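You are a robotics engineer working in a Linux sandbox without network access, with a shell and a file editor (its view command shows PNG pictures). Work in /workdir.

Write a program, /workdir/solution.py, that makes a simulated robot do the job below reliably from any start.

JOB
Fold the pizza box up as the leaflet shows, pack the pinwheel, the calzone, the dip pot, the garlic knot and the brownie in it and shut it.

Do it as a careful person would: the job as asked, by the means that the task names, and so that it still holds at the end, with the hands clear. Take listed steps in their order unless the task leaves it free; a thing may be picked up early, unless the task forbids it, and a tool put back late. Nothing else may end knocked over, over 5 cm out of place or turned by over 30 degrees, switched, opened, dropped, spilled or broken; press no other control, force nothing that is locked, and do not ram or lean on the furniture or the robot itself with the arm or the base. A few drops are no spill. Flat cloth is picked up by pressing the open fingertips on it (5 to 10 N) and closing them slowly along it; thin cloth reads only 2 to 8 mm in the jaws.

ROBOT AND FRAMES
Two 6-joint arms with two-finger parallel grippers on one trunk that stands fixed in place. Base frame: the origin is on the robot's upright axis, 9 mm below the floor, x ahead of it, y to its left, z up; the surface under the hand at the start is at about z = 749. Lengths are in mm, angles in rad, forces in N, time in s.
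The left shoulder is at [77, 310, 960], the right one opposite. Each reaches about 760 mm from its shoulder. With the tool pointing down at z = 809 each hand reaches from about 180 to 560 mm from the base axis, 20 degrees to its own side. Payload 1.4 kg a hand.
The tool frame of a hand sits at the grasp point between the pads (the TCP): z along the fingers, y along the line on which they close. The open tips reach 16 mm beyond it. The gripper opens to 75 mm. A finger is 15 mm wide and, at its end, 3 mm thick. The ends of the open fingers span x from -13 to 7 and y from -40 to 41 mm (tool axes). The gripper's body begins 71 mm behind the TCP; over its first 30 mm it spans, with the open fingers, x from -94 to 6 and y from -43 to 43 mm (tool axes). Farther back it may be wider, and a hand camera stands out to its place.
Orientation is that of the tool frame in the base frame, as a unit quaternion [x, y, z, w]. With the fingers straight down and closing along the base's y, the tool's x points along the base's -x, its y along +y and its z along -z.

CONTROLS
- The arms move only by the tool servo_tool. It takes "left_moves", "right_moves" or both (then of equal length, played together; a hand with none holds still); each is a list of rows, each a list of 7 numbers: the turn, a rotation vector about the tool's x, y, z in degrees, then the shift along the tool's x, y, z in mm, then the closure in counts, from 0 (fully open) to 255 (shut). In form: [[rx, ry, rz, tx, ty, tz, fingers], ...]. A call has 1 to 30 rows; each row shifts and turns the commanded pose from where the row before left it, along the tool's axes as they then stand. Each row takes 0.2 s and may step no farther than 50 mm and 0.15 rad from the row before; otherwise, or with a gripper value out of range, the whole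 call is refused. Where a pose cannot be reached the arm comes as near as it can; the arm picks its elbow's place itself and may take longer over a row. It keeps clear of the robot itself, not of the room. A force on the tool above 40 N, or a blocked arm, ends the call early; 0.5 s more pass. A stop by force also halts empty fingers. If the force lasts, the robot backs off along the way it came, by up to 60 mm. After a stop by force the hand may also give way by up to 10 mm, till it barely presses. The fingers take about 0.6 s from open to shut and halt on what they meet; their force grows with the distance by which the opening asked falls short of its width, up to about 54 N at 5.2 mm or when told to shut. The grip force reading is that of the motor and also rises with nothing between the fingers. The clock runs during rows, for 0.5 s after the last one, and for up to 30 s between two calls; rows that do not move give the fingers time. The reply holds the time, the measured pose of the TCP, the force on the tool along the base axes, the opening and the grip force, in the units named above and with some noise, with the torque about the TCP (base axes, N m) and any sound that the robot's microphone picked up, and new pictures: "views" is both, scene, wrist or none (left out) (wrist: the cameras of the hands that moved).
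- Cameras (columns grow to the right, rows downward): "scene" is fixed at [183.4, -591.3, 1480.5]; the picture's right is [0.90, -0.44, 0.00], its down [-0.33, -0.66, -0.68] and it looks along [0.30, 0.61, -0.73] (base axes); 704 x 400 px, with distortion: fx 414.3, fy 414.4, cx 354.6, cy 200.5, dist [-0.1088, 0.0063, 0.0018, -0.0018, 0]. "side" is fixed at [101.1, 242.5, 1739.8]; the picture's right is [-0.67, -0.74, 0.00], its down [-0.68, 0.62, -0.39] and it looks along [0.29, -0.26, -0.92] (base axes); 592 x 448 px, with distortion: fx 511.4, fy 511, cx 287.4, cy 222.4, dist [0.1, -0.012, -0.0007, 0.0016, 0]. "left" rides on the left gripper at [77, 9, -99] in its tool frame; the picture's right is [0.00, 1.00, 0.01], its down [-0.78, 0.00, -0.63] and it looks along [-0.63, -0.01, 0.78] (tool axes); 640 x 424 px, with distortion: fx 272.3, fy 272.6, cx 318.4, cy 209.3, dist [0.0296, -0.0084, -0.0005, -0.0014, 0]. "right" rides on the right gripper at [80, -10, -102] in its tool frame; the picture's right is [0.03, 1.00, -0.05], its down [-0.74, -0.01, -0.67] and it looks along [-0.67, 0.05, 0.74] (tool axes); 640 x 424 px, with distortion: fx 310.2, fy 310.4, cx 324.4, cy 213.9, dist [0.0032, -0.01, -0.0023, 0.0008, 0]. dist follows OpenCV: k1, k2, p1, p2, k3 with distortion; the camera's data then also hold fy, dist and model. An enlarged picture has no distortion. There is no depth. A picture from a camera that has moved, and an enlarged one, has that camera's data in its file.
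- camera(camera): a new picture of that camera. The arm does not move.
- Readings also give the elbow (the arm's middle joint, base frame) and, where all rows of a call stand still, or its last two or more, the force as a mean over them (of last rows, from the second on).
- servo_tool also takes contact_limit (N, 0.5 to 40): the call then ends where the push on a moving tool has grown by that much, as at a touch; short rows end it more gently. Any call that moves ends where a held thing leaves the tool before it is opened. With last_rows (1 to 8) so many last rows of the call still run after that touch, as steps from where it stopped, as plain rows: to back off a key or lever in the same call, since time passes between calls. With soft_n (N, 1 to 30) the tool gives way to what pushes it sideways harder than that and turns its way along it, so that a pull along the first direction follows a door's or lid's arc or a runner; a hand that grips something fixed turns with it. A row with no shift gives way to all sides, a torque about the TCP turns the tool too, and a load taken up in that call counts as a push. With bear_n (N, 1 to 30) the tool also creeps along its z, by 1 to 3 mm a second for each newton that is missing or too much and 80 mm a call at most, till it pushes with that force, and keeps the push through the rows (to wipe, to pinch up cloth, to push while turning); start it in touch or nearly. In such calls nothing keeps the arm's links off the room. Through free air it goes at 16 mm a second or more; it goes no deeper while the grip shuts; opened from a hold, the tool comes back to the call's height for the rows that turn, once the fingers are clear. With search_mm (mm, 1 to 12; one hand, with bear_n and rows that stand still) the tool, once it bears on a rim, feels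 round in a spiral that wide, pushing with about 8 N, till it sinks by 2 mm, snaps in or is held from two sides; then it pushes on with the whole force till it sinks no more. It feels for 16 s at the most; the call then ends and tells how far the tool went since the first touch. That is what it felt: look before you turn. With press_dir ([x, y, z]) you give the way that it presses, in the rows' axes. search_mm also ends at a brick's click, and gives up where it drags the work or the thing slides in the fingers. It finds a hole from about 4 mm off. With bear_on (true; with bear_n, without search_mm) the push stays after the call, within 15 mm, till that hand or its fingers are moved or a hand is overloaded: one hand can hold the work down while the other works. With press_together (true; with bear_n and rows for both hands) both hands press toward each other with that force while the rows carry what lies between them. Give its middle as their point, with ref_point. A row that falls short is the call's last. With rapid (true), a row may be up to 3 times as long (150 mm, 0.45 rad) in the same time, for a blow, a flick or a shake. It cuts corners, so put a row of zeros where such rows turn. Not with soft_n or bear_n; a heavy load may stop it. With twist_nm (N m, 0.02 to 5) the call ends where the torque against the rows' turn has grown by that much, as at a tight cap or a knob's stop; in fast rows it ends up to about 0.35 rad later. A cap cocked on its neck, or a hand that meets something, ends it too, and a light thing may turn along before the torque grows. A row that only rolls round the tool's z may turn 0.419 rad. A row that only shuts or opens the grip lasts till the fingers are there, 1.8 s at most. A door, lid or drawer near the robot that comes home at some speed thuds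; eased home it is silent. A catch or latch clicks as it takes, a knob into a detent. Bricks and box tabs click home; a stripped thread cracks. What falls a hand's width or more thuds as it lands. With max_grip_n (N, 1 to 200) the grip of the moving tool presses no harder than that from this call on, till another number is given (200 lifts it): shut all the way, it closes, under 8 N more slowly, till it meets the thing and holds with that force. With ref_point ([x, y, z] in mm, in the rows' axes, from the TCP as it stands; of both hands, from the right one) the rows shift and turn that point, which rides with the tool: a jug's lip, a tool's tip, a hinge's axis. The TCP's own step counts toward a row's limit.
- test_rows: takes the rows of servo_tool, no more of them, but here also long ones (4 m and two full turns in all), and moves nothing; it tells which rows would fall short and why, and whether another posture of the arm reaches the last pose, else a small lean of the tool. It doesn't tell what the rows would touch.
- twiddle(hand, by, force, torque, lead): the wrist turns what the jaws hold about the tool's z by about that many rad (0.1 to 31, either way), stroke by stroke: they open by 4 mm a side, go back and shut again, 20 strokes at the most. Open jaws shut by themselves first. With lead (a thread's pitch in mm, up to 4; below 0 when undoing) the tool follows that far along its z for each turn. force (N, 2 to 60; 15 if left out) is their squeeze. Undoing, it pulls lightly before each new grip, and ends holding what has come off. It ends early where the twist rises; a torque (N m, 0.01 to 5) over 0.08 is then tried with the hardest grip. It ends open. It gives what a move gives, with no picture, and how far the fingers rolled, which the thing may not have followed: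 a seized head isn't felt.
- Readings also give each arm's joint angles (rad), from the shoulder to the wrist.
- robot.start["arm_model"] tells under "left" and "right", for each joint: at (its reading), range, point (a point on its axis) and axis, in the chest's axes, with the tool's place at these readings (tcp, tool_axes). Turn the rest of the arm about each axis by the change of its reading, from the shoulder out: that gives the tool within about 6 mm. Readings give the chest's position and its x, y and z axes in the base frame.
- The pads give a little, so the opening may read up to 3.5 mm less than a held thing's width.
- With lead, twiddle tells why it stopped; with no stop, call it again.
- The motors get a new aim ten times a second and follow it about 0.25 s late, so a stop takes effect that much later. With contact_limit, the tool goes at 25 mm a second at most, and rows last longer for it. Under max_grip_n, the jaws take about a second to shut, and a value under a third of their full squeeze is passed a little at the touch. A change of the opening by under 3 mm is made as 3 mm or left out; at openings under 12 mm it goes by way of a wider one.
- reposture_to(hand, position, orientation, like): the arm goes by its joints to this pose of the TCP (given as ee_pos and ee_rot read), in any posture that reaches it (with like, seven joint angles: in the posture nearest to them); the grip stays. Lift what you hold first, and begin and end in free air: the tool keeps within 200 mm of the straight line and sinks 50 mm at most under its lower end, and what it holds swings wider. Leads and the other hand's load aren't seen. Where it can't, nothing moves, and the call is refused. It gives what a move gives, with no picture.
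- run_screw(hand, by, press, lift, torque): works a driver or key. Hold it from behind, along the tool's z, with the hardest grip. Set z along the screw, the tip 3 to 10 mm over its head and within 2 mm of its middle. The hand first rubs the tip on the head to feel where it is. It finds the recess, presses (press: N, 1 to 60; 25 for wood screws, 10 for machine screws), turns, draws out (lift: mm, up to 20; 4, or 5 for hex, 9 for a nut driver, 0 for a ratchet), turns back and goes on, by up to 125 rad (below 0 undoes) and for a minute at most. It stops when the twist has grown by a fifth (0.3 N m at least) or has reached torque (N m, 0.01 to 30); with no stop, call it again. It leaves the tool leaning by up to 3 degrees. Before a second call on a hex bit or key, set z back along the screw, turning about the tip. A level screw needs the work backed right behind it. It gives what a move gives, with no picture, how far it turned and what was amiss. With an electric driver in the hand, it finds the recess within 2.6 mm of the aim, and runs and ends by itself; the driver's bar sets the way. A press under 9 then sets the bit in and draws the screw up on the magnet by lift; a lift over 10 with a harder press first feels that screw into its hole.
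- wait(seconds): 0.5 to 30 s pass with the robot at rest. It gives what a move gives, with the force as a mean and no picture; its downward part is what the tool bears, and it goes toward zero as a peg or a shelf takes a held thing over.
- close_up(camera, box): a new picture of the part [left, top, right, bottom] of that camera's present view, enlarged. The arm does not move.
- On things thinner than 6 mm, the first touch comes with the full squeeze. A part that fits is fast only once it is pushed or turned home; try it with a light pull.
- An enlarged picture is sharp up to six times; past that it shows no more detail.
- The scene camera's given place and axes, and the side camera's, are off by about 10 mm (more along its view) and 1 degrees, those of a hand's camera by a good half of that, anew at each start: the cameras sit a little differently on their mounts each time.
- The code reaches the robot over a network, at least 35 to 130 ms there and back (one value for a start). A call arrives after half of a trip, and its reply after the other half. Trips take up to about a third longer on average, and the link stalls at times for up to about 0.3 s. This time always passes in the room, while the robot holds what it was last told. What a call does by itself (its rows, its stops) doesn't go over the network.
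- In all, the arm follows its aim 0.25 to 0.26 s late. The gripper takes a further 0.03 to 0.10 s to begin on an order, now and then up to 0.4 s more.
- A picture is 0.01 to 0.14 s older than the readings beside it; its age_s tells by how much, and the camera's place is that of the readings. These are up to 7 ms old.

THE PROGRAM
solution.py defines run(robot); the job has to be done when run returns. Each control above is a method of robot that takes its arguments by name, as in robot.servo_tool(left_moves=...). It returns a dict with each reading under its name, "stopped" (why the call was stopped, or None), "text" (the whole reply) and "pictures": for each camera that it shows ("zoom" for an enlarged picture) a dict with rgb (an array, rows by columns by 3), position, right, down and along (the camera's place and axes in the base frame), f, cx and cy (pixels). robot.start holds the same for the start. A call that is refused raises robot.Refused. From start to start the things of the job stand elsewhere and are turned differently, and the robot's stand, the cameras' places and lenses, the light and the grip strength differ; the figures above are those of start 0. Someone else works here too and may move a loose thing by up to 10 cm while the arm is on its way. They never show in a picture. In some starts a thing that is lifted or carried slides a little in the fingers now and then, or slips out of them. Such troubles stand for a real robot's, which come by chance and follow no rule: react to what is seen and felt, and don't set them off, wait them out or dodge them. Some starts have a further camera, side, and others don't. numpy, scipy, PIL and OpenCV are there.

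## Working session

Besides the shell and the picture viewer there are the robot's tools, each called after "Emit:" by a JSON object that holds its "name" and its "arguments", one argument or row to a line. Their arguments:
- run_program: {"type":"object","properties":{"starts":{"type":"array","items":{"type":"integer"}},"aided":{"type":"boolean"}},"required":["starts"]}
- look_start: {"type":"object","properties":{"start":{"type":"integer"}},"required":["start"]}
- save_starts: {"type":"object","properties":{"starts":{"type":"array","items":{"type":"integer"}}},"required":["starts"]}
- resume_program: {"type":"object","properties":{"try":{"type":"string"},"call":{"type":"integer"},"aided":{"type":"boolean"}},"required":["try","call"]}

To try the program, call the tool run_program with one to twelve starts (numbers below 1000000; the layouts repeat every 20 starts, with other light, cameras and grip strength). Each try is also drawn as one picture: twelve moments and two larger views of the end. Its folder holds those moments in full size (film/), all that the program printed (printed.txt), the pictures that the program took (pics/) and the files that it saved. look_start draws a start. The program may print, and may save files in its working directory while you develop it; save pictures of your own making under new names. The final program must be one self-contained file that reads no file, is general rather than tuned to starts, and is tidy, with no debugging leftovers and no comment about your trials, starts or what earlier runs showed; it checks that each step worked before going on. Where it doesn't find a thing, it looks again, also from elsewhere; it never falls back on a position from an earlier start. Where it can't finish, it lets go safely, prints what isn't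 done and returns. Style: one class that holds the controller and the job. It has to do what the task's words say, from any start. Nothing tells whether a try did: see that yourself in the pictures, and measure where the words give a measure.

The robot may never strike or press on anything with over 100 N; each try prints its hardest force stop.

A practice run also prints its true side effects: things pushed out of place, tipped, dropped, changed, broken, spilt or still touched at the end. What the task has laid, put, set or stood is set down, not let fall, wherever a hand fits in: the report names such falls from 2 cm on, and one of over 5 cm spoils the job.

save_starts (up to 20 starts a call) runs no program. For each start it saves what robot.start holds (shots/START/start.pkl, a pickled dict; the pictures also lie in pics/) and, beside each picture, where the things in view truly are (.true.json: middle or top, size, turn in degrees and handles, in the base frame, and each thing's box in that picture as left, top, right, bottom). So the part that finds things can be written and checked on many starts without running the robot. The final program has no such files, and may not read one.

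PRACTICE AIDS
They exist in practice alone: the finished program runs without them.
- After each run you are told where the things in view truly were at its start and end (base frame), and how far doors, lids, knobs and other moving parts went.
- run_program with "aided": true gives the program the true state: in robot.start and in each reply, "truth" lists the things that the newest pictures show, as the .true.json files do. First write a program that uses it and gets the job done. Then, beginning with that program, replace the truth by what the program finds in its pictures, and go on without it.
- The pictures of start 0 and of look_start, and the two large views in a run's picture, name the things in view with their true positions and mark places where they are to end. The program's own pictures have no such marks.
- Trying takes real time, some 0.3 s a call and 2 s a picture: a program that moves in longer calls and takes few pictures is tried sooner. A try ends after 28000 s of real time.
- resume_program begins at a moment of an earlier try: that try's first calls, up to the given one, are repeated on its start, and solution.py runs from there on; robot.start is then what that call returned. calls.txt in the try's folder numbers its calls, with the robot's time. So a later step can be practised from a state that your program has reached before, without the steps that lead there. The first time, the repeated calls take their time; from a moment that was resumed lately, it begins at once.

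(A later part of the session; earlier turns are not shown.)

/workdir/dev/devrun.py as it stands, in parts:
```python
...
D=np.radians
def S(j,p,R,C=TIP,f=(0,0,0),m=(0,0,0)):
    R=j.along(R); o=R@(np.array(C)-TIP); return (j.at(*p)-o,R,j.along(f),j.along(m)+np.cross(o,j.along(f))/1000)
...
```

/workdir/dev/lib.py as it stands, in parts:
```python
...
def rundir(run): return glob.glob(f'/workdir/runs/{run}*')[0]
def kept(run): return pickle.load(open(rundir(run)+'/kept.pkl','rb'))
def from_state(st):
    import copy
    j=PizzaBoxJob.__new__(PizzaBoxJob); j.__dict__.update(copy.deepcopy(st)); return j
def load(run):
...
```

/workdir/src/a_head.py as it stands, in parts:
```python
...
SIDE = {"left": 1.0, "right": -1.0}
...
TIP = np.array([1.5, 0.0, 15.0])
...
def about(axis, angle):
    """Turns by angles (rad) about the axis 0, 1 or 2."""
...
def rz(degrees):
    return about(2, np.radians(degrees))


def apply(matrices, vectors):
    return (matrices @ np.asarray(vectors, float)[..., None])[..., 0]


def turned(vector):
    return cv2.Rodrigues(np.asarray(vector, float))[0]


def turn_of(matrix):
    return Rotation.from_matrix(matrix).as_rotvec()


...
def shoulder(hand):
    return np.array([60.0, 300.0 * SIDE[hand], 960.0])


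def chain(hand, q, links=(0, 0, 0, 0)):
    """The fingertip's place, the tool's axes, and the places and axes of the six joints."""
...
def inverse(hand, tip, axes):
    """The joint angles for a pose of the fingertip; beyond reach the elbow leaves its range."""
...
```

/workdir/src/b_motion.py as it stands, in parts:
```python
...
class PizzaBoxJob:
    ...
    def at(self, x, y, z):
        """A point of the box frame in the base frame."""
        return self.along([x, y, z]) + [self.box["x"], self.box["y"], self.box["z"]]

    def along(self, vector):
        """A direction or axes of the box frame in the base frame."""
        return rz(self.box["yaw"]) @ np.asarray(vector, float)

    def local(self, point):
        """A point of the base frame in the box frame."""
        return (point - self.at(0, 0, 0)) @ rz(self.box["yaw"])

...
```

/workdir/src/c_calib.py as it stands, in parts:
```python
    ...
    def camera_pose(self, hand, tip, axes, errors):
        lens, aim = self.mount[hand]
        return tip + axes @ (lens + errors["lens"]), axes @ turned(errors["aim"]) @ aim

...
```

```bash
cd /workdir && cat > dev/c4.py <<'E'
exec(open('/workdir/dev/lib.py').read())
np.set_printoptions(precision=1)
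for run,h in [a.split(':') for a in sys.argv[1:]]:
    K=kept(run); j=from_state(K['mark cal']); shots,tips,fixed=K['cal']; L=pickle.load(open(rundir(run)+'/log.pkl','rb'))
    T=[t for e in L for t in e.get('truth') or [] if t['name']=='pizza box'][0]
    print({k:(np.degrees(v) if k in('zero','sag','play','lean','aim') else v) for k,v in j.errors[h].items()})
    for k,o in zip(('x','y','yaw'),j.off): j.box[k]-=o
    j.box['z']=T['centre'][2]-1.5
    for s in shots[h]:
        tip,ax,P,A=chain(h,s['q']); lens,aim=j.mount[h]; e=j.errors[h]
        Rt=j.along(s['axes'])@(turned(e['aim'])@aim).T; pt=j.at(*s['position'])-Rt@(lens+e['lens'])
        w=np.degrees(turn_of(Rt@ax.T)); Z=about(2,-s['q'][0])
        print('q',np.int32(np.degrees(s['q'])),'rot arm',Z@w,'tool',ax.T@w,'shift arm',Z@(pt-Rt@TIP-tip+ax@TIP),'load',s['load'][1:5])
E
python3 dev/c4.py 044_start10:left 044_start10:right 044_start12:left | sed 's/array//g'
```

```text
{'lens': ([-1.1,  3.6,  5.5]), 'aim': ([ 0.2, -0.2,  0.3]), 'zero': ([-0.8,  0.5, -0. , -3.6, -1.3,  1.1]), 'foot': ([-10.2,  -1.2,   4.6]), 'lean': ([-0.2, -0.8, -0.4]), 'sag': ([-0. ,  0. , -0. ,  0.6,  0.4,  0. ]), 'play': ([ 0.1,  0.1,  0. , -0. ,  0.1, -0. ]), 'links': ([-0.3,  0.1, -1.1, -0.7])}
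q [ -47   37   90   75  -26 -111] rot arm [ 1.1 -3.6 -2. ] tool [ 4.3 -0.3 -0.4] shift arm [ 5.9 -9.  -2.3] load [ 8.8  3.8 -0.6  0.2]
q [ -59   25  116   11  -30 -100] rot arm [ 2.  -2.6 -1. ] tool [ 3.3 -0.7  0.2] shift arm [  2.6 -10.6   8.2] load [8.  4.5 0.7 0.2]
q [-54  68  31  60 -32 -94] rot arm [ 1.8 -2.6 -1.3] tool [ 3.3 -1.   0.2] shift arm [  2.3 -13.    4.8] load [13.   5.3  0.5  0.2]
q [ -9   0 129  36  14 -72] rot arm [ 1.6 -3.7 -1.4] tool [ 2.6 -2.1  2.7] shift arm [-0.9 -2.4  4. ] load [ 4.7  4.7  0.4 -0.1]
q [-46  58  42  57  17 -47] rot arm [ 2.3 -3.6 -1. ] tool [ 0.9 -3.3  2.8] shift arm [  0.3 -10.4   0.5] load [12.4  5.4  0.5 -0.1]
q [-54  32 105  -1  11 -31] rot arm [ 2.3 -3.2 -0.4] tool [ 0.2 -3.1  2.5] shift arm [  0.8 -10.    5.9] load [ 9.5  5.1  1.1 -0.1]
q [-33  33  89  40   6  12] rot arm [ 1.7 -3.6 -1.5] tool [-1.9 -3.   2.3] shift arm [ 1.6 -8.9  4.2] load [ 9.6  5.   0.4 -0.1]
q [-54   0 137   0   5  53] rot arm [ 2.2 -3.3 -0.6] tool [-3.2 -0.8  2.2] shift arm [ 1.6 -9.1 11.2] load [ 5.   5.1  1.1 -0. ]
q [-11  63  44  72  37  53] rot arm [ 1.6 -4.1 -0.8] tool [-3.2 -0.4  3.1] shift arm [ 3.1  2.8 -3.4] load [12.2  4.8 -0.  -0.3]
q [-20  13 123   6  23  64] rot arm [ 1.7 -3.8 -0.5] tool [-3.1 -0.3  2.9] shift arm [-0.9 -3.8 10.4] load [ 6.9  4.9  0.9 -0.2]
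q [-67  45  62  57  -5  93] rot arm [ 1.8 -3.  -1.3] tool [-3.   1.6  1.4] shift arm [  6.7 -12.7   5.4] load [11.1  5.3  0.4  0. ]
{'lens': ([-5.8,  0.9,  1.6]), 'aim': ([-0.5,  0.2,  0.8]), 'zero': ([-0.5,  0. , -1.7,  6.1, -0.4, -1.4]), 'foot': ([19.4, -0.7, -4.3]), 'lean': ([-0.1, -0.7, -0.2]), 'sag': ([-0. ,  0.1,  0.1,  0.9,  0.3,  0. ]), 'play': ([ 0.3,  0.2, -0. ,  0.1,  0.1,  0.1]), 'links': ([-1.1, -9.7, -3.2, -6.6])}
q [ -4  53  49  77  -4 111] rot arm [0.3 5.1 1.2] tool [ 4.9 -1.6 -0.7] shift arm [-11.2   0.9  -4.9] load [11.4  4.8 -0.   0. ]
q [ 46  65  33  81  15 105] rot arm [0.3 5.8 1.4] tool [ 5.1 -1.2 -2.8] shift arm [-16.6  -5.9  -8. ] load [12.3  4.8 -0.  -0.1]
q [ 43  38  94  73  32 101] rot arm [0.6 5.6 0.8] tool [ 4.2 -0.7 -3.8] shift arm [ -4.4 -14.    2.4] load [ 8.7  3.6 -0.7 -0.2]
q [ 50  15 126  18  29  99] rot arm [-0.6  6.4  1.1] tool [ 4.9 -1.  -4.2] shift arm [-10.7 -19.2 -15.5] load [ 6.5  4.4  0.5 -0.2]
q [  3  -6 130  41  14  67] rot arm [-0.   5.2  1.3] tool [ 4.2  2.1 -2.5] shift arm [-2.1  1.2 -7.8] load [ 4.   4.9  0.4 -0.1]
q [-21  13 130  20 -34  -2] rot arm [0.2 4.2 1. ] tool [-0.6  3.9  1.6] shift arm [-2.  10.2 -3.2] load [6.  4.1 0.4 0.3]
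q [ 25  27  98  49  -5 -16] rot arm [0.1 4.8 0.9] tool [-1.5  4.7 -0.4] shift arm [ -2.  -11.   -1.3] load [8.4 4.6 0.1 0. ]
q [  6  60  42  60 -43 -28] rot arm [-0.1  4.9  1.1] tool [-2.2  3.7  2.5] shift arm [-12.3   0.9  -8.4] load [12.4  5.3  0.4  0.3]
q [  5  -7 161 -11   3 -31] rot arm [-0.5  5.4  1.3] tool [-3.1  4.3 -1.7] shift arm [  0.7  -0.3 -14.3] load [ 3.   4.   0.9 -0. ]
q [ 57   9 139  -4  10 -52] rot arm [-1.   6.3  1.1] tool [-4.6  3.7 -2.6] shift arm [ -9.4 -21.9 -14.9] load [ 5.6  4.3  0.9 -0.1]
q [ 34  56  42  76   3 -78] rot arm [-0.   5.9  1.5] tool [-5.6  1.  -1.9] shift arm [-11.   -5.3  -6.8] load [11.8  5.   0.1 -0. ]
q [ 34   5 136  16 -39 -97] rot arm [-0.8  4.6  1.1] tool [-4.5 -0.3  1.9] shift arm [ -2.1 -12.5 -13.3] load [5.1 4.4 0.5 0.3]
{'lens': ([-2.5,  5.4,  3.7]), 'aim': ([-0.2,  0.4, -0.5]), 'zero': ([ 0.4, -0.8, -0.2,  3.2, -1. ,  0. ]), 'foot': ([ 8.8, -0.8, -1.6]), 'lean': ([-0. , -0.2,  0.2]), 'sag': ([0. , 0.1, 0. , 0.6, 0.3, 0. ]), 'play': ([ 0.2,  0.1, -0.1,  0.1, -0. , -0. ]), 'links': ([ 0. , -0.8, -1.5, -0.4])}
q [ -16  -10  135   66    9 -111] rot arm [1.  2.4 0.2] tool [-1.8 -1.7 -0.8] shift arm [-0.8  2.7 -1.1] load [ 2.7  4.2 -0.3 -0.1]
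q [ -19   36   88   76   14 -102] rot arm [1.1 2.2 0.2] tool [-1.7 -1.3 -1.2] shift arm [-0.   4.7  2. ] load [ 8.9  4.  -0.6 -0.1]
q [-61  54  56  76 -33 -98] rot arm [1.1 3.  0.2] tool [-2.5 -1.5  1.4] shift arm [-5.8 12.8  0.3] load [11.4  4.6 -0.2  0.3]
q [-58  35 100  11 -28 -71] rot arm [1.  3.6 0.5] tool [-3.3 -0.1  1.8] shift arm [-7.2 10.4 -9.5] load [9.7 4.9 0.8 0.2]
q [-36   1 126  34 -24 -59] rot arm [1.  3.  0.5] tool [-3.   0.5  1.1] shift arm [-4.5  4.8 -3.6] load [5.1 4.9 0.4 0.2]
q [-35  13 131  -7   8 -28] rot arm [1.  3.4 0.9] tool [-2.7  2.3 -0.5] shift arm [-3.1  6.8 -8.1] load [ 6.6  4.7  1.  -0.1]
q [-45  30  88  48  12  27] rot arm [1.3 3.2 0.5] tool [ 0.2  3.3 -0.9] shift arm [-4.7  9.9 -1.8] load [ 9.2  5.   0.3 -0.1]
q [-41  73  26  69  35  34] rot arm [1.4 3.8 0.7] tool [ 0.4  3.2 -2.5] shift arm [-11.9   8.   -7.5] load [13.   5.1  0.3 -0.3]
q [-71  70  31  54 -14  39] rot arm [1.3 3.8 0.5] tool [1.3 3.7 1. ] shift arm [-9.9 13.6 -8.4] load [13.2  5.5  0.6  0.1]
q [ -6  16 110  68  30  71] rot arm [ 1.   2.4 -0.2] tool [ 1.6  1.6 -1.2] shift arm [-1.5  0.2  0.6] load [ 6.4  4.1 -0.4 -0.2]
q [-39  -8 148  26  -6  79] rot arm [0.9 3.  0.8] tool [ 2.8  1.6 -0.2] shift arm [-4.1  8.1 -2.6] load [3.  4.3 0.4 0.1]
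```

```bash
cd /workdir && cat > dev/c5.py <<'E'
exec(open('/workdir/dev/lib.py').read())
np.set_printoptions(precision=2)
def data(run):
    K=kept(run); j=from_state(K['mark cal']); shots,tips,fixed=K['cal']; L=pickle.load(open(rundir(run)+'/log.pkl','rb'))
    T=[t for e in L for t in e.get('truth') or [] if t['name']=='pizza box'][0]
    for k,o in zip(('x','y','yaw'),j.off): j.box[k]-=o
    j.box['z']=T['centre'][2]-1.5
    return j,shots
def model(h,s,x,var):
    q=s['q']; tip,ax,P,A=chain(h,q); tcp=tip-ax@TIP
    J=np.r_[np.cross(A,tcp-P).T/1000,A.T*np.exp(x[26])]; lam=np.exp(x[25])*0.05
    d=np.r_[x[12:15]/1000,0,0,0]
    dq=J.T@np.linalg.solve(J@J.T+lam**2*np.eye(6),d)
    sag=np.radians([0,x[15],x[16],x[17],x[18],0])
    return chain(h,q+np.radians(x[6:12])+sag*s['load']+dq+np.radians(x[19:25])*s['lag'])[:2]
for run in ('044_start10','044_start12','044_start9'):
    j,shots=data(run)
    for h in SIDE:
        def f(x):
            o=[]
            for s in shots[h]:
                p,A=j.camera_pose(h,*model(h,s,x,0),{'lens':x[:3],'aim':np.radians(x[3:6])})
                o.append(s['weight']@np.r_[j.local(p)-s['position'],200*turn_of(s['axes'].T@rz(-j.box['yaw'])@A)])
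            return np.concatenate(o+[x[:3]/8,x[3:6]/1,x[6:12]/5,x[12:15]/30,x[15:17]/.1,x[17:19]/1,x[19:25]/.15,x[25:27]/2])
        r=least_squares(f,np.zeros(27)); x=r.x
        print(run,h,'rms %.2f'%np.sqrt(np.mean(r.fun**2)),'lens',x[:3],'zero',x[6:12],'d',x[12:15],'sag',x[15:19],'play',x[19:25],'lam %.3f w %.2f'%(np.exp(x[25])*.05,np.exp(x[26])))
E
python3 dev/c5.py
```

```text
044_start10 left rms 2.11 lens [-0.99  3.34  5.47] zero [-0.42 -1.4  -0.82 -2.52 -1.6   1.65] d [-15.37   0.4   -3.87] sag [ 0.11  0.02  0.8  -0.84] play [ 0.12 -0.02 -0.05  0.01  0.17 -0.16] lam 0.029 w 4.14
044_start10 right rms 3.18 lens [-5.34 -1.11  0.45] zero [ 0.17 -2.41  0.03  6.74  0.04 -0.48] d [ 24.31   1.33 -13.81] sag [ 0.17 -0.13  1.04 -0.82] play [0.39 0.3  0.09 0.1  0.07 0.19] lam 0.048 w 3.83
044_start12 left rms 1.11 lens [-2.56  6.06  3.91] zero [ 0.28 -1.16  0.34  2.62 -1.1  -0.23] d [10.37 -4.69 -1.07] sag [0.09 0.08 0.66 0.41] play [ 0.16  0.15  0.02  0.07 -0.06 -0.01] lam 0.003 w 1.12
044_start12 right rms 1.43 lens [  4.95 -10.03  -5.45] zero [-0.1  -1.44 -0.9  -2.01 -1.23  0.85] d [-7.11 -2.83 -1.69] sag [ 0.12  0.26  0.48 -0.42] play [0.08 0.04 0.2  0.18 0.09 0.04] lam 0.006 w 1.21
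044_start9 left rms 1.01 lens [8.01 2.36 8.94] zero [-0.56 -1.19 -0.26 -2.57 -2.34  0.37] d [-10.94  -4.89  -1.66] sag [0.08 0.03 0.54 0.53] play [ 0.15  0.04  0.08  0.13 -0.    0.12] lam 0.019 w 1.77
044_start9 right rms 1.32 lens [ 5.01  0.38 -5.47] zero [-0.01 -1.14  0.2   1.86  1.03  5.54] d [ 8.61 -0.98 -3.63] sag [ 0.08  0.04  0.5  -0.34] play [ 0.19  0.08  0.06  0.    0.1  -0.03] lam 0.013 w 0.09
```

```bash
cd /workdir && cat > dev/c6.py <<'E'
exec(open('/workdir/dev/c5.py').read().split('def model')[0])
np.set_printoptions(precision=1)
def model(h,s,x):
    q=s['q']; sag=np.radians([0,x[15],x[16],x[17],x[18],0])
    qq=q+np.radians(x[6:12])+sag*s['load']+np.radians(x[19:25])*s['lag']
    tip,ax,P,A=chain(h,qq)
    r0=about(2,qq[0]); rs=[r0]+[r0@about(1,qq[1:k].sum()) for k in (2,3,4)]
    for k,r in enumerate(rs): tip=tip+r@x[25+3*k:28+3*k]
    L=turned(np.radians(x[37:40]))
    return L@(tip-shoulder(h))+shoulder(h)+x[12:15],L@ax
for run in ('044_start10','044_start12','044_start9'):
    j,shots=data(run)
    for h in SIDE:
        def g(x,s):
            p,A=j.camera_pose(h,*model(h,s,x),{'lens':x[:3],'aim':np.radians(x[3:6])})
            return np.r_[j.local(p)-s['position'],200*turn_of(s['axes'].T@rz(-j.box['yaw'])@A)]
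        def f(x):
            return np.concatenate([s['weight']@g(x,s) for s in shots[h]]+[x[:3]/8,x[3:6]/1,x[6:12]/5,x[12:15]/30,x[15:17]/.1,x[17:19]/1,x[19:25]/.15,x[25:37]/float(sys.argv[1]),x[37:40]/1])
        r=least_squares(f,np.zeros(40)); x=r.x
        print(run,h,'rms %.2f'%np.sqrt(np.mean(r.fun**2)),'zero',x[6:12],'d',x[12:15],'sag',np.round(x[15:19],2).tolist(),'links',x[25:37],'lean',x[37:])
        print('   ',np.array([np.linalg.norm(s['weight']@g(x,s)) for s in shots[h]]))
E
python3 dev/c6.py 15
```

```text
044_start10 left rms 1.58 zero [-0.3 -0.1 -0.6 -2.4 -1.3  1.7] d [-15.3   3.6  -3.1] sag [0.05, -0.04, 0.47, -0.11] links [ 3.6 -0.7 -0.7  0.9 -0.7  1.1  4.2 -0.7 -2.  -1.6 -0.7 -2.7] lean [-0.2 -0.8 -0. ]
    [ 3.2  2.6  3.7  3.6  3.9  2.5  5.9  2.8 11.1  4.5  2.2]
044_start10 right rms 2.21 zero [ 0.3  0.3  1.   4.1 -0.5 -0.3] d [21.2  4.2 -7.9] sag [0.13, -0.11, 0.84, 0.76] links [  7.8  -1.1  -2.1  -1.5  -1.1 -13.6  -4.4  -1.1  -8.4   0.9  -1.1 -12.1] lean [-0.1 -0.9  0. ]
    [ 3.4 11.8  7.7  5.3  3.7  5.8  6.5  4.4  4.6  7.9  7.   6.8]
044_start12 left rms 1.55 zero [ 0.3 -0.5  0.1  2.8 -1.  -0.2] d [ 5.4 -5.4 -8.4] sag [0.09, -0.0, 0.54, 0.88] links [ 4.6  0.7 -2.1 -1.2  0.7 -1.8 -4.2  0.7 -6.4 -0.7  0.7 -5.8] lean [-0.  -0.2  0. ]
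    [2.8 3.  1.4 2.6 3.  4.5 4.6 9.  7.5 3.6 4.6]
044_start12 right rms 0.56 zero [-0.  -0.4 -0.3 -1.4 -1.7  1. ] d [-6.2 -3.9 -2. ] sag [0.05, -0.0, 0.6, 0.53] links [-0.2  0.2 -0.5 -0.1  0.2 -0.6  2.5  0.2 -1.1 -1.   0.2  1.3] lean [-0.2 -0.8 -0. ]
    [0.9 1.2 1.3 1.8 1.3 2.8 1.7 1.1 0.8 1.6]
044_start9 left rms 0.75 zero [-0.6 -0.6 -0.9 -2.1 -2.2  0.3] d [-10.8  -4.   -1.3] sag [0.06, 0.07, 0.46, 1.04] links [ 0.5 -0.1 -0.3  0.7 -0.1 -0.9  2.5 -0.1  0.   0.  -0.1 -0.5] lean [-0.2 -0.5 -0. ]
    [1.4 2.6 1.1 2.8 2.7 1.7 2.8 1.7 1.9 1.6 2.6 1.5]
044_start9 right rms 0.61 zero [0.1 0.3 0.4 1.3 0.7 5.7] d [ 8.7 -1.8 -1.3] sag [0.04, 0.02, 0.64, 0.78] links [-2.4  0.1 -0.4 -0.2  0.1 -0.1 -1.9  0.   0.5 -0.2  0.   1.3] lean [ 0. -1.  0.]
    [1.6 1.7 0.8 1.5 2.9 1.2 2.3 1.3 1.2 2.1 1.2 1.2]
```

```bash
cd /workdir && cat > dev/c7.py <<'E'
exec(open('/workdir/dev/c5.py').read().split('def model')[0])
np.set_printoptions(precision=1)
for run,h in (('044_start10','right'),('044_start10','left'),('044_start12','left')):
    j,shots=data(run); e=j.errors[h]; lens,aim=j.mount[h]; print(run,h)
    for s in sorted(shots[h],key=lambda s:s['q'][2]):
        Rt=j.along(s['axes'])@(turned(e['aim'])@aim).T; pt=j.at(*s['position'])-Rt@(lens+e['lens'])
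        qt=inverse(h,pt,Rt)
        print('q',np.int32(np.degrees(s['q'])),'dq',np.degrees(qt-s['q']),'load',s['load'][1:5],'lag',np.int32(np.round(s['lag'])))
E
python3 dev/c7.py
```

```text
044_start10 right
q [ 46  65  33  81  15 105] dq [-0.8  5.4 -8.8  8.6 -0.1 -2.2] load [12.3  4.8 -0.  -0.1] lag [ 1 -1  0 -1 -1  1]
q [  6  60  42  60 -43 -28] dq [ 0.1  4.5 -7.1  8.5 -0.1 -1.4] load [12.4  5.3  0.4  0.3] lag [ 0 -1  1 -1  1  0]
q [ 34  56  42  76   3 -78] dq [-0.6  5.6 -9.1  9.2 -0.  -2.1] load [11.8  5.   0.1 -0. ] lag [ 1 -1  1 -1  1  1]
q [ -4  53  49  77  -4 111] dq [-0.   4.4 -7.   7.8 -0.2 -1.2] load [11.4  4.8 -0.   0. ] lag [-1 -1  1  1  1 -1]
q [ 43  38  94  73  32 101] dq [-2.2  3.4 -4.3  4.7  1.  -3.4] load [ 8.7  3.6 -0.7 -0.2] lag [ 1  1 -1  1 -1  1]
q [ 25  27  98  49  -5 -16] dq [-1.5  4.2 -5.5  6.4 -0.1 -2.4] load [8.4 4.6 0.1 0. ] lag [-1 -1  1 -1 -1  1]
q [ 50  15 126  18  29  99] dq [-3.3  3.2 -2.1  2.8 -0.7 -5.1] load [ 6.5  4.4  0.5 -0.2] lag [-1  1 -1  1  1  1]
q [-21  13 130  20 -34  -2] dq [ 1.9  3.2 -3.4  3.7 -0.1  1.1] load [6.  4.1 0.4 0.3] lag [ 1 -1  1  1  1  1]
q [  3  -6 130  41  14  67] dq [ 0.2  4.8 -3.2  3.3 -0.2 -1.1] load [ 4.   4.9  0.4 -0.1] lag [ 1  1 -1 -1  1  1]
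q [ 34   5 136  16 -39 -97] dq [-2.4  4.8 -4.3  7.1 -0.3 -4.7] load [5.1 4.4 0.5 0.3] lag [ 1  1 -1  1  1  1]
q [ 57   9 139  -4  10 -52] dq [-4.1  3.3 -2.4  4.5 -1.8 -5.1] load [ 5.6  4.3  0.9 -0.1] lag [ 0 -1  1 -1 -1  1]
q [  5  -7 161 -11   3 -31] dq [-0.1  6.4 -3.8  2.8 -0.4 -1.5] load [ 3.   4.   0.9 -0. ] lag [ 1  1 -1  1 -1  1]
044_start10 left
q [-54  68  31  60 -32 -94] dq [-1.7 -4.9  9.9 -7.7 -1.9  0.3] load [13.   5.3  0.5  0.2] lag [-1 -1  1 -1  1 -1]
q [-46  58  42  57  17 -47] dq [-1.8 -4.7  8.7 -7.6 -2.5  0.2] load [12.4  5.4  0.5 -0.1] lag [ 1 -1  1 -1 -1 -1]
q [-11  63  44  72  37  53] dq [-0.2 -4.3  8.3 -7.6 -1.6  0.8] load [12.2  4.8 -0.  -0.3] lag [ 0 -1  1 -1 -1 -1]
q [-67  45  62  57  -5  93] dq [-2.  -1.7  2.9 -4.2 -2.  -0.1] load [11.1  5.3  0.4  0. ] lag [ 1 -1  1 -1  1 -1]
q [-33  33  89  40   6  12] dq [-1.9 -2.9  4.1 -4.7 -1.8  0.2] load [ 9.6  5.   0.4 -0.1] lag [-1 -1  1 -1  1 -1]
q [ -47   37   90   75  -26 -111] dq [-2.1 -2.   3.1 -4.4 -1.1 -0.7] load [ 8.8  3.8 -0.6  0.2] lag [ 0 -1 -1  1  1  1]
q [-54  32 105  -1  11 -31] dq [-2.1 -1.7  2.6 -4.  -2.9  0.5] load [ 9.5  5.1  1.1 -0.1] lag [ 1  1 -1  1  1 -1]
q [ -59   25  116   11  -30 -100] dq [-2.2 -1.4  1.9 -2.9 -2.4 -0.2] load [8.  4.5 0.7 0.2] lag [ 1  1 -1  1  1 -1]
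q [-20  13 123   6  23  64] dq [-1.3 -3.   3.1 -3.7 -1.8  0.5] load [ 6.9  4.9  0.9 -0.2] lag [ 1  1 -1  1  1 -1]
q [ -9   0 129  36  14 -72] dq [-1.3 -3.2  2.3 -2.7 -1.6  0.6] load [ 4.7  4.7  0.4 -0.1] lag [-1  1 -1  0 -1 -1]
q [-54   0 137   0   5  53] dq [-2.8 -2.3  1.7 -2.6 -3.2 -0. ] load [ 5.   5.1  1.1 -0. ] lag [ 1  1 -1  1  1 -1]
044_start12 left
q [-41  73  26  69  35  34] dq [ 0.5  2.4 -3.6  5.  -1.4  0. ] load [13.   5.1  0.3 -0.3] lag [-1  0 -1  1 -1 -1]
q [-71  70  31  54 -14  39] dq [ 1.   4.5 -7.6  6.6 -1.   1.1] load [13.2  5.5  0.6  0.1] lag [ 0  1 -1  1  1 -1]
q [-61  54  56  76 -33 -98] dq [ 1.2  2.2 -3.5  3.9 -1.3  0.9] load [11.4  4.6 -0.2  0.3] lag [ 1 -1  1  1  1 -1]
q [-45  30  88  48  12  27] dq [ 0.8  2.  -2.9  4.2 -1.2  0.6] load [ 9.2  5.   0.3 -0.1] lag [ 1 -1  1 -1  1 -1]
q [ -19   36   88   76   14 -102] dq [ 0.3  1.6 -2.8  3.3 -1.1 -0.4] load [ 8.9  4.  -0.6 -0.1] lag [ 1 -1  1 -1 -1 -1]
q [-58  35 100  11 -28 -71] dq [ 1.   1.5 -1.6  3.1 -0.6  1.1] load [9.7 4.9 0.8 0.2] lag [-1  1 -1  1 -1 -1]
q [ -6  16 110  68  30  71] dq [-0.5  1.7 -1.8  2.2 -0.9 -0.6] load [ 6.4  4.1 -0.4 -0.2] lag [-1  1 -1 -1 -1 -1]
q [-36   1 126  34 -24 -59] dq [ 0.4  1.9 -1.6  2.6 -1.   0.2] load [5.1 4.9 0.4 0.2] lag [-1  1 -1 -1 -1 -1]
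q [-35  13 131  -7   8 -28] dq [ 0.5  1.5 -2.   3.9 -1.   0.4] load [ 6.6  4.7  1.  -0.1] lag [-1 -1 -1  1 -1 -1]
q [ -16  -10  135   66    9 -111] dq [ 0.   2.1 -1.4  1.6 -0.9 -0.3] load [ 2.7  4.2 -0.3 -0.1] lag [ 1  1  0  1 -1  1]
q [-39  -8 148  26  -6  79] dq [ 1.5  2.4 -1.5  2.  -0.7  0.9] load [3.  4.3 0.4 0.1] lag [ 1  1 -1  1  1 -1]
```

```bash
cd /workdir && cat > dev/c8.py <<'E'
exec(open('/workdir/dev/c5.py').read().split('def model')[0])
np.set_printoptions(precision=2)
def corr(h,q,x,var):
    tip,ax,P,A=chain(h,q); tcp=tip-ax@TIP
    J=np.r_[np.cross(A,tcp-P).T/1000,A.T]; lam=np.exp(x[25])*0.005
    dq=J.T@np.linalg.solve(J@J.T+lam**2*np.eye(6),np.r_[x[12:15]/1000,np.radians(x[27:30])])
    n=np.abs(dq).max() if var[0]=='m' else np.linalg.norm(dq)
    return dq*min(1,0.15*np.exp(x[26])/max(n,1e-9))
def model(h,s,x,var):
    q=s['q']; sag=np.radians([0,x[15],x[16],x[17],x[18],0])
    off=np.radians(x[6:12])+sag*s['load']+np.radians(x[19:25])*s['lag']
    dq=corr(h,q+(off if var[1]=='o' else 0),x,var)
    if var[1]=='t':
        for _ in range(3): dq=corr(h,q+off+dq,x,var)
    return chain(h,q+off+dq)[:2]
for run in ('044_start10','044_start12'):
    j,shots=data(run)
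    for h in SIDE:
      for var in sys.argv[1:]:
        def f(x):
            o=[]
            for s in shots[h]:
                p,A=j.camera_pose(h,*model(h,s,x,var),{'lens':x[:3],'aim':np.radians(x[3:6])})
                o.append(s['weight']@np.r_[j.local(p)-s['position'],200*turn_of(s['axes'].T@rz(-j.box['yaw'])@A)])
            return np.concatenate(o+[x[:3]/8,x[3:6]/1,x[6:12]/5,x[12:15]/30,x[15:17]/.1,x[17:19]/1,x[19:25]/.15,x[25:27]/2,x[27:30]/1])
        r=least_squares(f,np.zeros(30),max_nfev=25); x=r.x
        print(run[4:],h[0],var,'rms %.2f'%np.sqrt(np.mean(r.fun**2)),'zero',x[6:12],'d',x[12:15],'sag',x[15:19],'lam %.3f lim %.3f'%(np.exp(x[25])*.005,.15*np.exp(x[26])),x[27:])
E
python3 dev/c8.py mr nr mt nt
```

```text
start10 l mr rms 1.51 zero [-0.31  0.34 -0.42 -3.43 -1.11  1.41] d [-15.02   0.25   4.2 ] sag [ 0.03  0.02  0.56 -0.15] lam 0.010 lim 0.155 [ 0.23 -0.8  -0.33]
start10 l nr rms 1.50 zero [-0.31  0.33 -0.4  -3.44 -1.11  1.41] d [-15.     0.24   4.2 ] sag [ 0.03  0.01  0.56 -0.14] lam 0.009 lim 0.193 [ 0.23 -0.81 -0.33]
start10 l mt rms 1.62 zero [-0.3   0.46 -0.71 -3.27 -1.17  1.34] d [-15.65   1.06   4.73] sag [0.02 0.04 0.65 0.15] lam 0.002 lim 0.148 [ 0.01 -0.79 -0.35]
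start10 l nt rms 1.61 zero [-0.3   0.46 -0.71 -3.26 -1.17  1.33] d [-15.65   1.05   4.72] sag [0.02 0.04 0.65 0.16] lam 0.002 lim 0.185 [ 0.01 -0.8  -0.35]
start10 r mr rms 2.58 zero [ 0.48 -2.55 -1.46  7.76 -0.44 -1.02] d [ 26.46  -1.5  -15.91] sag [ 0.18  0.1   1.06 -0.49] lam 0.045 lim 0.153 [-0.21 -0.7  -0.96]
start10 r nr rms 2.58 zero [ 0.48 -2.55 -1.46  7.76 -0.44 -1.02] d [ 26.46  -1.5  -15.91] sag [ 0.18  0.1   1.06 -0.49] lam 0.045 lim 0.199 [-0.21 -0.7  -0.96]
start10 r mt rms 1.09 zero [ 0.03 -0.86  0.89  5.03 -0.49 -0.78] d [27.06  0.32 -2.67] sag [0.09 0.   0.74 0.52] lam 0.023 lim 0.157 [-0.21 -0.9  -0.28]
start10 r nt rms 1.10 zero [ 0.03 -0.86  0.89  5.04 -0.49 -0.78] d [27.05  0.33 -2.68] sag [0.09 0.   0.74 0.51] lam 0.023 lim 0.189 [-0.21 -0.9  -0.28]
start12 l mr rms 1.00 zero [ 0.21 -0.89  0.73  2.53 -0.86 -0.32] d [11.5  -4.12  0.38] sag [0.08 0.02 0.64 0.59] lam 0.002 lim 0.382 [ 0.12 -0.33  0.  ]
start12 l nr rms 1.00 zero [ 0.22 -0.81  0.67  2.51 -0.85 -0.34] d [11.37 -4.1   0.69] sag [0.07 0.03 0.64 0.62] lam 0.003 lim 0.465 [ 0.12 -0.35 -0.03]
start12 l mt rms 0.96 zero [ 0.24 -1.06  0.7   2.81 -0.84 -0.28] d [11.44 -4.1  -1.65] sag [ 0.08 -0.    0.64  0.62] lam 0.015 lim 0.246 [ 0.1  -0.37  0.  ]
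start12 l nt rms 1.07 zero [ 0.31 -0.75  0.72  2.65 -0.85 -0.36] d [11.37 -4.59  0.23] sag [0.07 0.01 0.65 0.74] lam 0.018 lim 0.163 [-0.01 -0.47 -0.2 ]
start12 r mr rms 0.93 zero [-0.16 -0.38 -0.88 -1.93 -1.64  0.95] d [-6.29 -3.37  1.86] sag [0.07 0.22 0.39 0.57] lam 0.003 lim 0.150 [-0.05 -0.85  0.08]
start12 r nr rms 0.93 zero [-0.16 -0.38 -0.88 -1.93 -1.64  0.95] d [-6.3  -3.37  1.86] sag [0.07 0.22 0.39 0.57] lam 0.004 lim 0.171 [-0.05 -0.85  0.08]
start12 r mt rms 0.99 zero [-0.14 -0.64 -0.98 -1.65 -1.62  0.7 ] d [-6.19 -3.56  0.93] sag [0.09 0.22 0.38 0.72] lam 0.003 lim 0.150 [-0.03 -0.85 -0.01]
start12 r nt rms 0.99 zero [-0.15 -0.64 -0.98 -1.66 -1.62  0.33] d [-6.2  -3.54  0.98] sag [0.09 0.22 0.38 0.72] lam 0.003 lim 0.147 [-0.04 -0.85 -0.01]
```

```bash
cd /workdir && cat > dev/c9.py <<'E'
exec(open('/workdir/dev/c8.py').read().split('for run in')[0])
np.set_printoptions(precision=1)
for run,h in (('044_start10','left'),('044_start10','right'),('044_start12','left'),('044_start9','left')):
    j,shots=data(run); S=shots[h]; ext=[i for i,s in enumerate(S) if s['q'][2]<D(65)]
    def mod(s,x,k):
        q=s['q']; sag=np.radians([0,x[15],x[16],x[17],x[18],0])
        p,A=chain(h,q+np.radians(x[6:12])+sag*s['load']+np.radians(x[19:25])*s['lag'])[:2]
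        return p+x[12:15]*k,turned(D(x[25:28]))@A
    def g(x,i):
        s=S[i]; p,A=j.camera_pose(h,*mod(s,x,1+x[28+ext.index(i)] if i in ext else 1),{'lens':x[:3],'aim':np.radians(x[3:6])})
        return np.r_[j.local(p)-s['position'],200*turn_of(s['axes'].T@rz(-j.box['yaw'])@A)]
    f=lambda x:np.concatenate([S[i]['weight']@g(x,i) for i in range(len(S))]+[x[:3]/8,x[3:6]/1,x[6:12]/5,x[12:15]/30,x[15:17]/.1,x[17:19]/1,x[19:25]/.15,x[25:28]/1,x[28:]])
    r=least_squares(f,np.zeros(28+len(ext))); x=r.x
    print(run,h,'rms %.2f'%np.sqrt(np.mean(r.fun**2)),'zero',x[6:12],'d',x[12:15],'rot',x[25:28],np.array([np.linalg.norm(S[i]['weight']@g(x,i)) for i in range(len(S))]))
    for n,i in enumerate(ext):
        q=S[i]['q']; tip,ax,P,A=chain(h,q); J=np.r_[np.cross(A,tip-P).T/1000,A.T]; dq=np.linalg.solve(J,np.r_[x[12:15]/1000,0,0,0])
        print('  q',np.int32(np.degrees(q)),'k %.2f'%(1+x[28+n]),'lin dq',np.degrees(dq),'true dq',np.degrees(inverse(h,*mod(S[i],x,1+x[28+n]))-q)-x[6:12],'res',g(x,i)[:3])
E
python3 dev/c9.py
```

```text
Traceback (most recent call last):
  File "/workdir/dev/c9.py", line 4, in <module>
    j,shots=data(run); S=shots[h]; ext=[i for i,s in enumerate(S) if s['q'][2]<D(65)]
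                                                                               ^
NameError: name 'D' is not defined
```

```bash
cd /workdir && echo "D=np.radians" >> dev/lib.py && python3 dev/c9.py
```

```text
044_start10 left rms 1.50 zero [-0.3  0.1 -0.1 -3.3 -1.3  1.4] d [-14.4  -0.5   3.5] rot [-0.1 -0.8 -0.3] [2.8 2.3 2.9 4.9 2.9 4.6 3.5 1.6 9.2 5.9 2.2]
  q [-54  68  31  60 -32 -94] k 0.91 lin dq [-1.3 -4.7  8.4 -2.9 -0.4 -1.4] true dq [-1.5 -4.2  8.8 -3.8 -0.7 -0.9] res [ 0.2 -0.7 -0.8]
  q [-46  58  42  57  17 -47] k 1.17 lin dq [-1.2 -4.4  7.6 -3.6 -0.4 -1.2] true dq [-1.4 -4.7  8.6 -4.  -1.2 -1. ] res [0.6 0.4 1.2]
  q [-11  63  44  72  37  53] k 0.72 lin dq [-0.4 -6.2 11.1 -5.3  0.  -0.5] true dq [-0.3 -4.4  8.7 -4.6 -0.3 -0.1] res [ 0.1 -2.2 -0.4]
  q [-67  45  62  57  -5  93] k 1.07 lin dq [-1.6 -1.5  1.8 -0.1 -0.4 -1.6] true dq [-1.8 -1.4  2.5 -0.6 -0.9 -1.4] res [-0.7 -0.5  1. ]
044_start10 right rms 1.11 zero [-0.1 -1.2  0.8  5.2 -0.5 -0.8] d [25.7  1.1 -3.5] rot [-0.2 -0.8 -0.1] [2.8 4.1 2.  2.7 1.6 4.  3.1 3.5 3.9 3.8 2.6 2.4]
  q [ -4  53  49  77  -4 111] k 0.57 lin dq [  0.4   9.4 -16.4   7.   -0.    0.4] true dq [ 0.   5.7 -7.9  2.6  0.1  0.3] res [ 0.1  0.4 -0.8]
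  q [ 46  65  33  81  15 105] k 0.54 lin dq [ -2.   11.4 -21.4   9.5   0.   -2.1] true dq [ -0.6   9.  -14.8   6.4   0.6  -0.6] res [0.3 0.4 0.8]
  q [  6  60  42  60 -43 -28] k 0.40 lin dq [ -0.2  11.7 -21.7  10.1  -0.1  -0.3] true dq [ 0.   4.8 -6.5  2.4  0.5  0.2] res [-0.8 -1.8  0. ]
  q [ 34  56  42  76   3 -78] k 0.55 lin dq [ -1.6   9.5 -17.    7.4  -0.1  -1.6] true dq [-0.5  6.1 -8.6  3.2  0.6 -0.4] res [-0.6 -0.6  0.2]
044_start12 left rms 1.03 zero [ 0.5 -0.7  0.6  2.3 -1.  -0.2] d [10.4 -5.6  0.9] rot [ 0.  -0.3 -0.2] [2.1 2.9 1.8 2.4 2.1 2.  3.7 4.9 3.7 2.4 2.9]
  q [-61  54  56  76 -33 -98] k 0.89 lin dq [ 0.8  2.9 -5.6  2.2 -0.1  0.9] true dq [ 0.7  3.1 -4.4  1.7 -0.2  0.9] res [-0.1 -0.5 -0.1]
  q [-41  73  26  69  35  34] k 0.16 lin dq [  0.3  11.7 -23.6  12.1   0.1   0.3] true dq [-0.2  2.5 -2.9  1.9 -0.4  0.2] res [-0.1 -1.1 -0.3]
  q [-71  70  31  54 -14  39] k 0.77 lin dq [  0.8   6.  -12.1   5.9   0.3   0.8] true dq [  0.6   6.9 -11.4   6.1   0.1   0.8] res [ 0.5 -0.  -0.5]
044_start9 left rms 0.80 zero [-0.6 -0.7 -0.5 -2.6 -2.1  0.3] d [-10.2  -4.2  -0. ] rot [-0.1 -0.4  0.1] [1.5 3.  1.6 2.1 2.9 1.8 3.  2.1 2.4 1.8 1.6 1.6]
  q [-68  65  34  67 -35 -23] k 0.90 lin dq [-1.2  0.8 -1.6  1.6 -0.2 -1.4] true dq [-1.1  1.1 -0.3  0.9 -0.3 -1.6] res [ 0.2 -0.5 -0.6]
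  q [-43  62  41  82  38  53] k 1.00 lin dq [-1.2 -2.7  5.2 -3.4  0.1 -1.5] true dq [-1.4 -2.3  6.  -4.1 -0.4 -1.8] res [ 0.9 -0.3  0.1]
  q [-62  49  60  67   1  82] k 1.08 lin dq [-1.3 -0.3  0.5 -0.3 -0.1 -1.3] true dq [-1.4  0.2  1.3 -0.8 -0.4 -1.7] res [-0.1 -0.  -0.2]
```

```bash
cd /workdir && cat > dev/c10.py <<'E'
exec(open('/workdir/dev/c5.py').read().split('def model')[0])
np.set_printoptions(precision=2)
def corr(h,q,d,lam,lim):
    tip,ax,P,A=chain(h,q); tcp=tip-ax@TIP
    JT=np.concatenate([np.cross(A,tcp[...,None,:]-P)/1000,A],-1)
    dq=apply(JT,np.linalg.inv(np.swapaxes(JT,-1,-2)@JT+lam**2*np.eye(6))@np.r_[d/1000,0,0,0])
    return dq*np.minimum(1,lim/np.maximum(np.abs(dq).max(-1,keepdims=True),1e-9))
def model(h,q,load,lag,x,var,lam,lim):
    sag=np.radians([0,x[15],x[16],x[17],x[18],0])
    off=np.radians(x[6:12])+sag*load+np.radians(x[19:25])*lag+D([0,0,0,x[25],x[26],0])*np.tanh(load/.05)
    dq=corr(h,q+(off if var=='o' else 0),x[12:15],lam,lim)
    if var=='t':
        for _ in range(4): dq=corr(h,q+off+dq,x[12:15],lam,lim)
    if var=='u':
        for _ in range(4): dq=corr(h,q+dq,x[12:15],lam,lim)
    return chain(h,q+off+dq)[:2]
DATA=[data(r) for r in ('044_start10','044_start12','044_start9')]
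for var,lam,lim in [(v,l,.15) for v in 'tuo' for l in (.01,.02,.03)]:
  out=[]
  for j,shots in DATA:
    for h in SIDE:
        q,load,lag,W,P,A=[np.array([s[k] for s in shots[h]]) for k in ('q','load','lag','weight','position','axes')]
        def f(x):
            p,a=j.camera_pose(h,*model(h,q,load,lag,x,var,lam,lim),{'lens':x[:3],'aim':np.radians(x[3:6])})
            o=apply(W,np.c_[j.local(p)-P,200*turn_of(np.swapaxes(A,1,2)@rz(-j.box['yaw'])@turned(D(x[27:30]))@a)]).ravel()
            return np.concatenate([o,x[:3]/8,x[3:6]/1,x[6:12]/5,x[12:15]/30,x[15:17]/.1,x[17:19]/1,x[19:25]/.15,x[25:27]/.3,x[27:30]/1])
        r=least_squares(f,np.zeros(30),max_nfev=25); x=r.x
        out.append('%.2f(%.2f %.2f|%.1f)'%(np.sqrt(np.mean(r.fun**2)),*x[25:27],x[28]))
  print(var,lam,*out)
E
python3 dev/c10.py
```

```text
t 0.01 1.67(-0.21 -0.21|-0.6) 1.56(0.14 -0.04|-0.5) 1.07(0.22 -0.00|-0.6) 1.11(0.14 0.17|-0.7) 0.89(0.09 0.05|-0.3) 1.00(0.10 -0.01|-0.7)
t 0.02 1.71(-0.22 -0.23|-0.6) 1.34(0.15 0.03|-0.5) 0.98(0.23 0.08|-0.5) 1.12(0.15 0.17|-0.7) 0.89(0.08 0.05|-0.3) 1.01(0.12 -0.02|-0.7)
t 0.03 1.78(-0.21 -0.26|-0.6) 1.41(0.14 0.12|-0.5) 1.05(0.23 0.07|-0.4) 1.16(0.17 0.17|-0.7) 0.92(0.07 0.06|-0.3) 1.03(0.14 -0.02|-0.6)
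u 0.01 1.73(-0.20 -0.22|-0.6) 1.77(0.15 -0.06|-0.7) 1.07(0.22 -0.00|-0.6) 1.12(0.15 0.17|-0.7) 0.86(0.08 0.01|-0.3) 1.00(0.11 -0.01|-0.7)
u 0.02 1.76(-0.19 -0.24|-0.6) 1.58(0.16 0.00|-0.7) 0.99(0.23 0.08|-0.5) 1.14(0.16 0.17|-0.7) 0.87(0.07 0.01|-0.3) 1.01(0.12 -0.01|-0.7)
u 0.03 1.85(-0.09 -0.28|-0.7) 1.66(0.14 0.09|-0.7) 1.08(0.23 0.07|-0.4) 1.18(0.18 0.18|-0.8) 0.90(0.06 0.02|-0.3) 1.03(0.15 -0.02|-0.7)
o 0.01 1.59(-0.13 -0.20|-0.6) 1.48(0.13 0.03|-0.5) 0.96(0.22 0.05|-0.5) 1.08(0.10 0.17|-0.6) 0.91(0.11 0.06|-0.3) 1.02(0.12 -0.02|-0.6)
o 0.02 1.62(-0.17 -0.19|-0.6) 1.45(0.13 0.07|-0.5) 1.00(0.23 0.07|-0.4) 1.08(0.11 0.17|-0.7) 0.91(0.10 0.07|-0.3) 1.03(0.13 -0.02|-0.6)
o 0.03 1.69(-0.21 -0.25|-0.7) 1.58(0.13 0.14|-0.4) 1.06(0.26 0.08|-0.4) 1.11(0.14 0.17|-0.7) 0.94(0.07 0.08|-0.3) 1.05(0.16 -0.03|-0.6)
```

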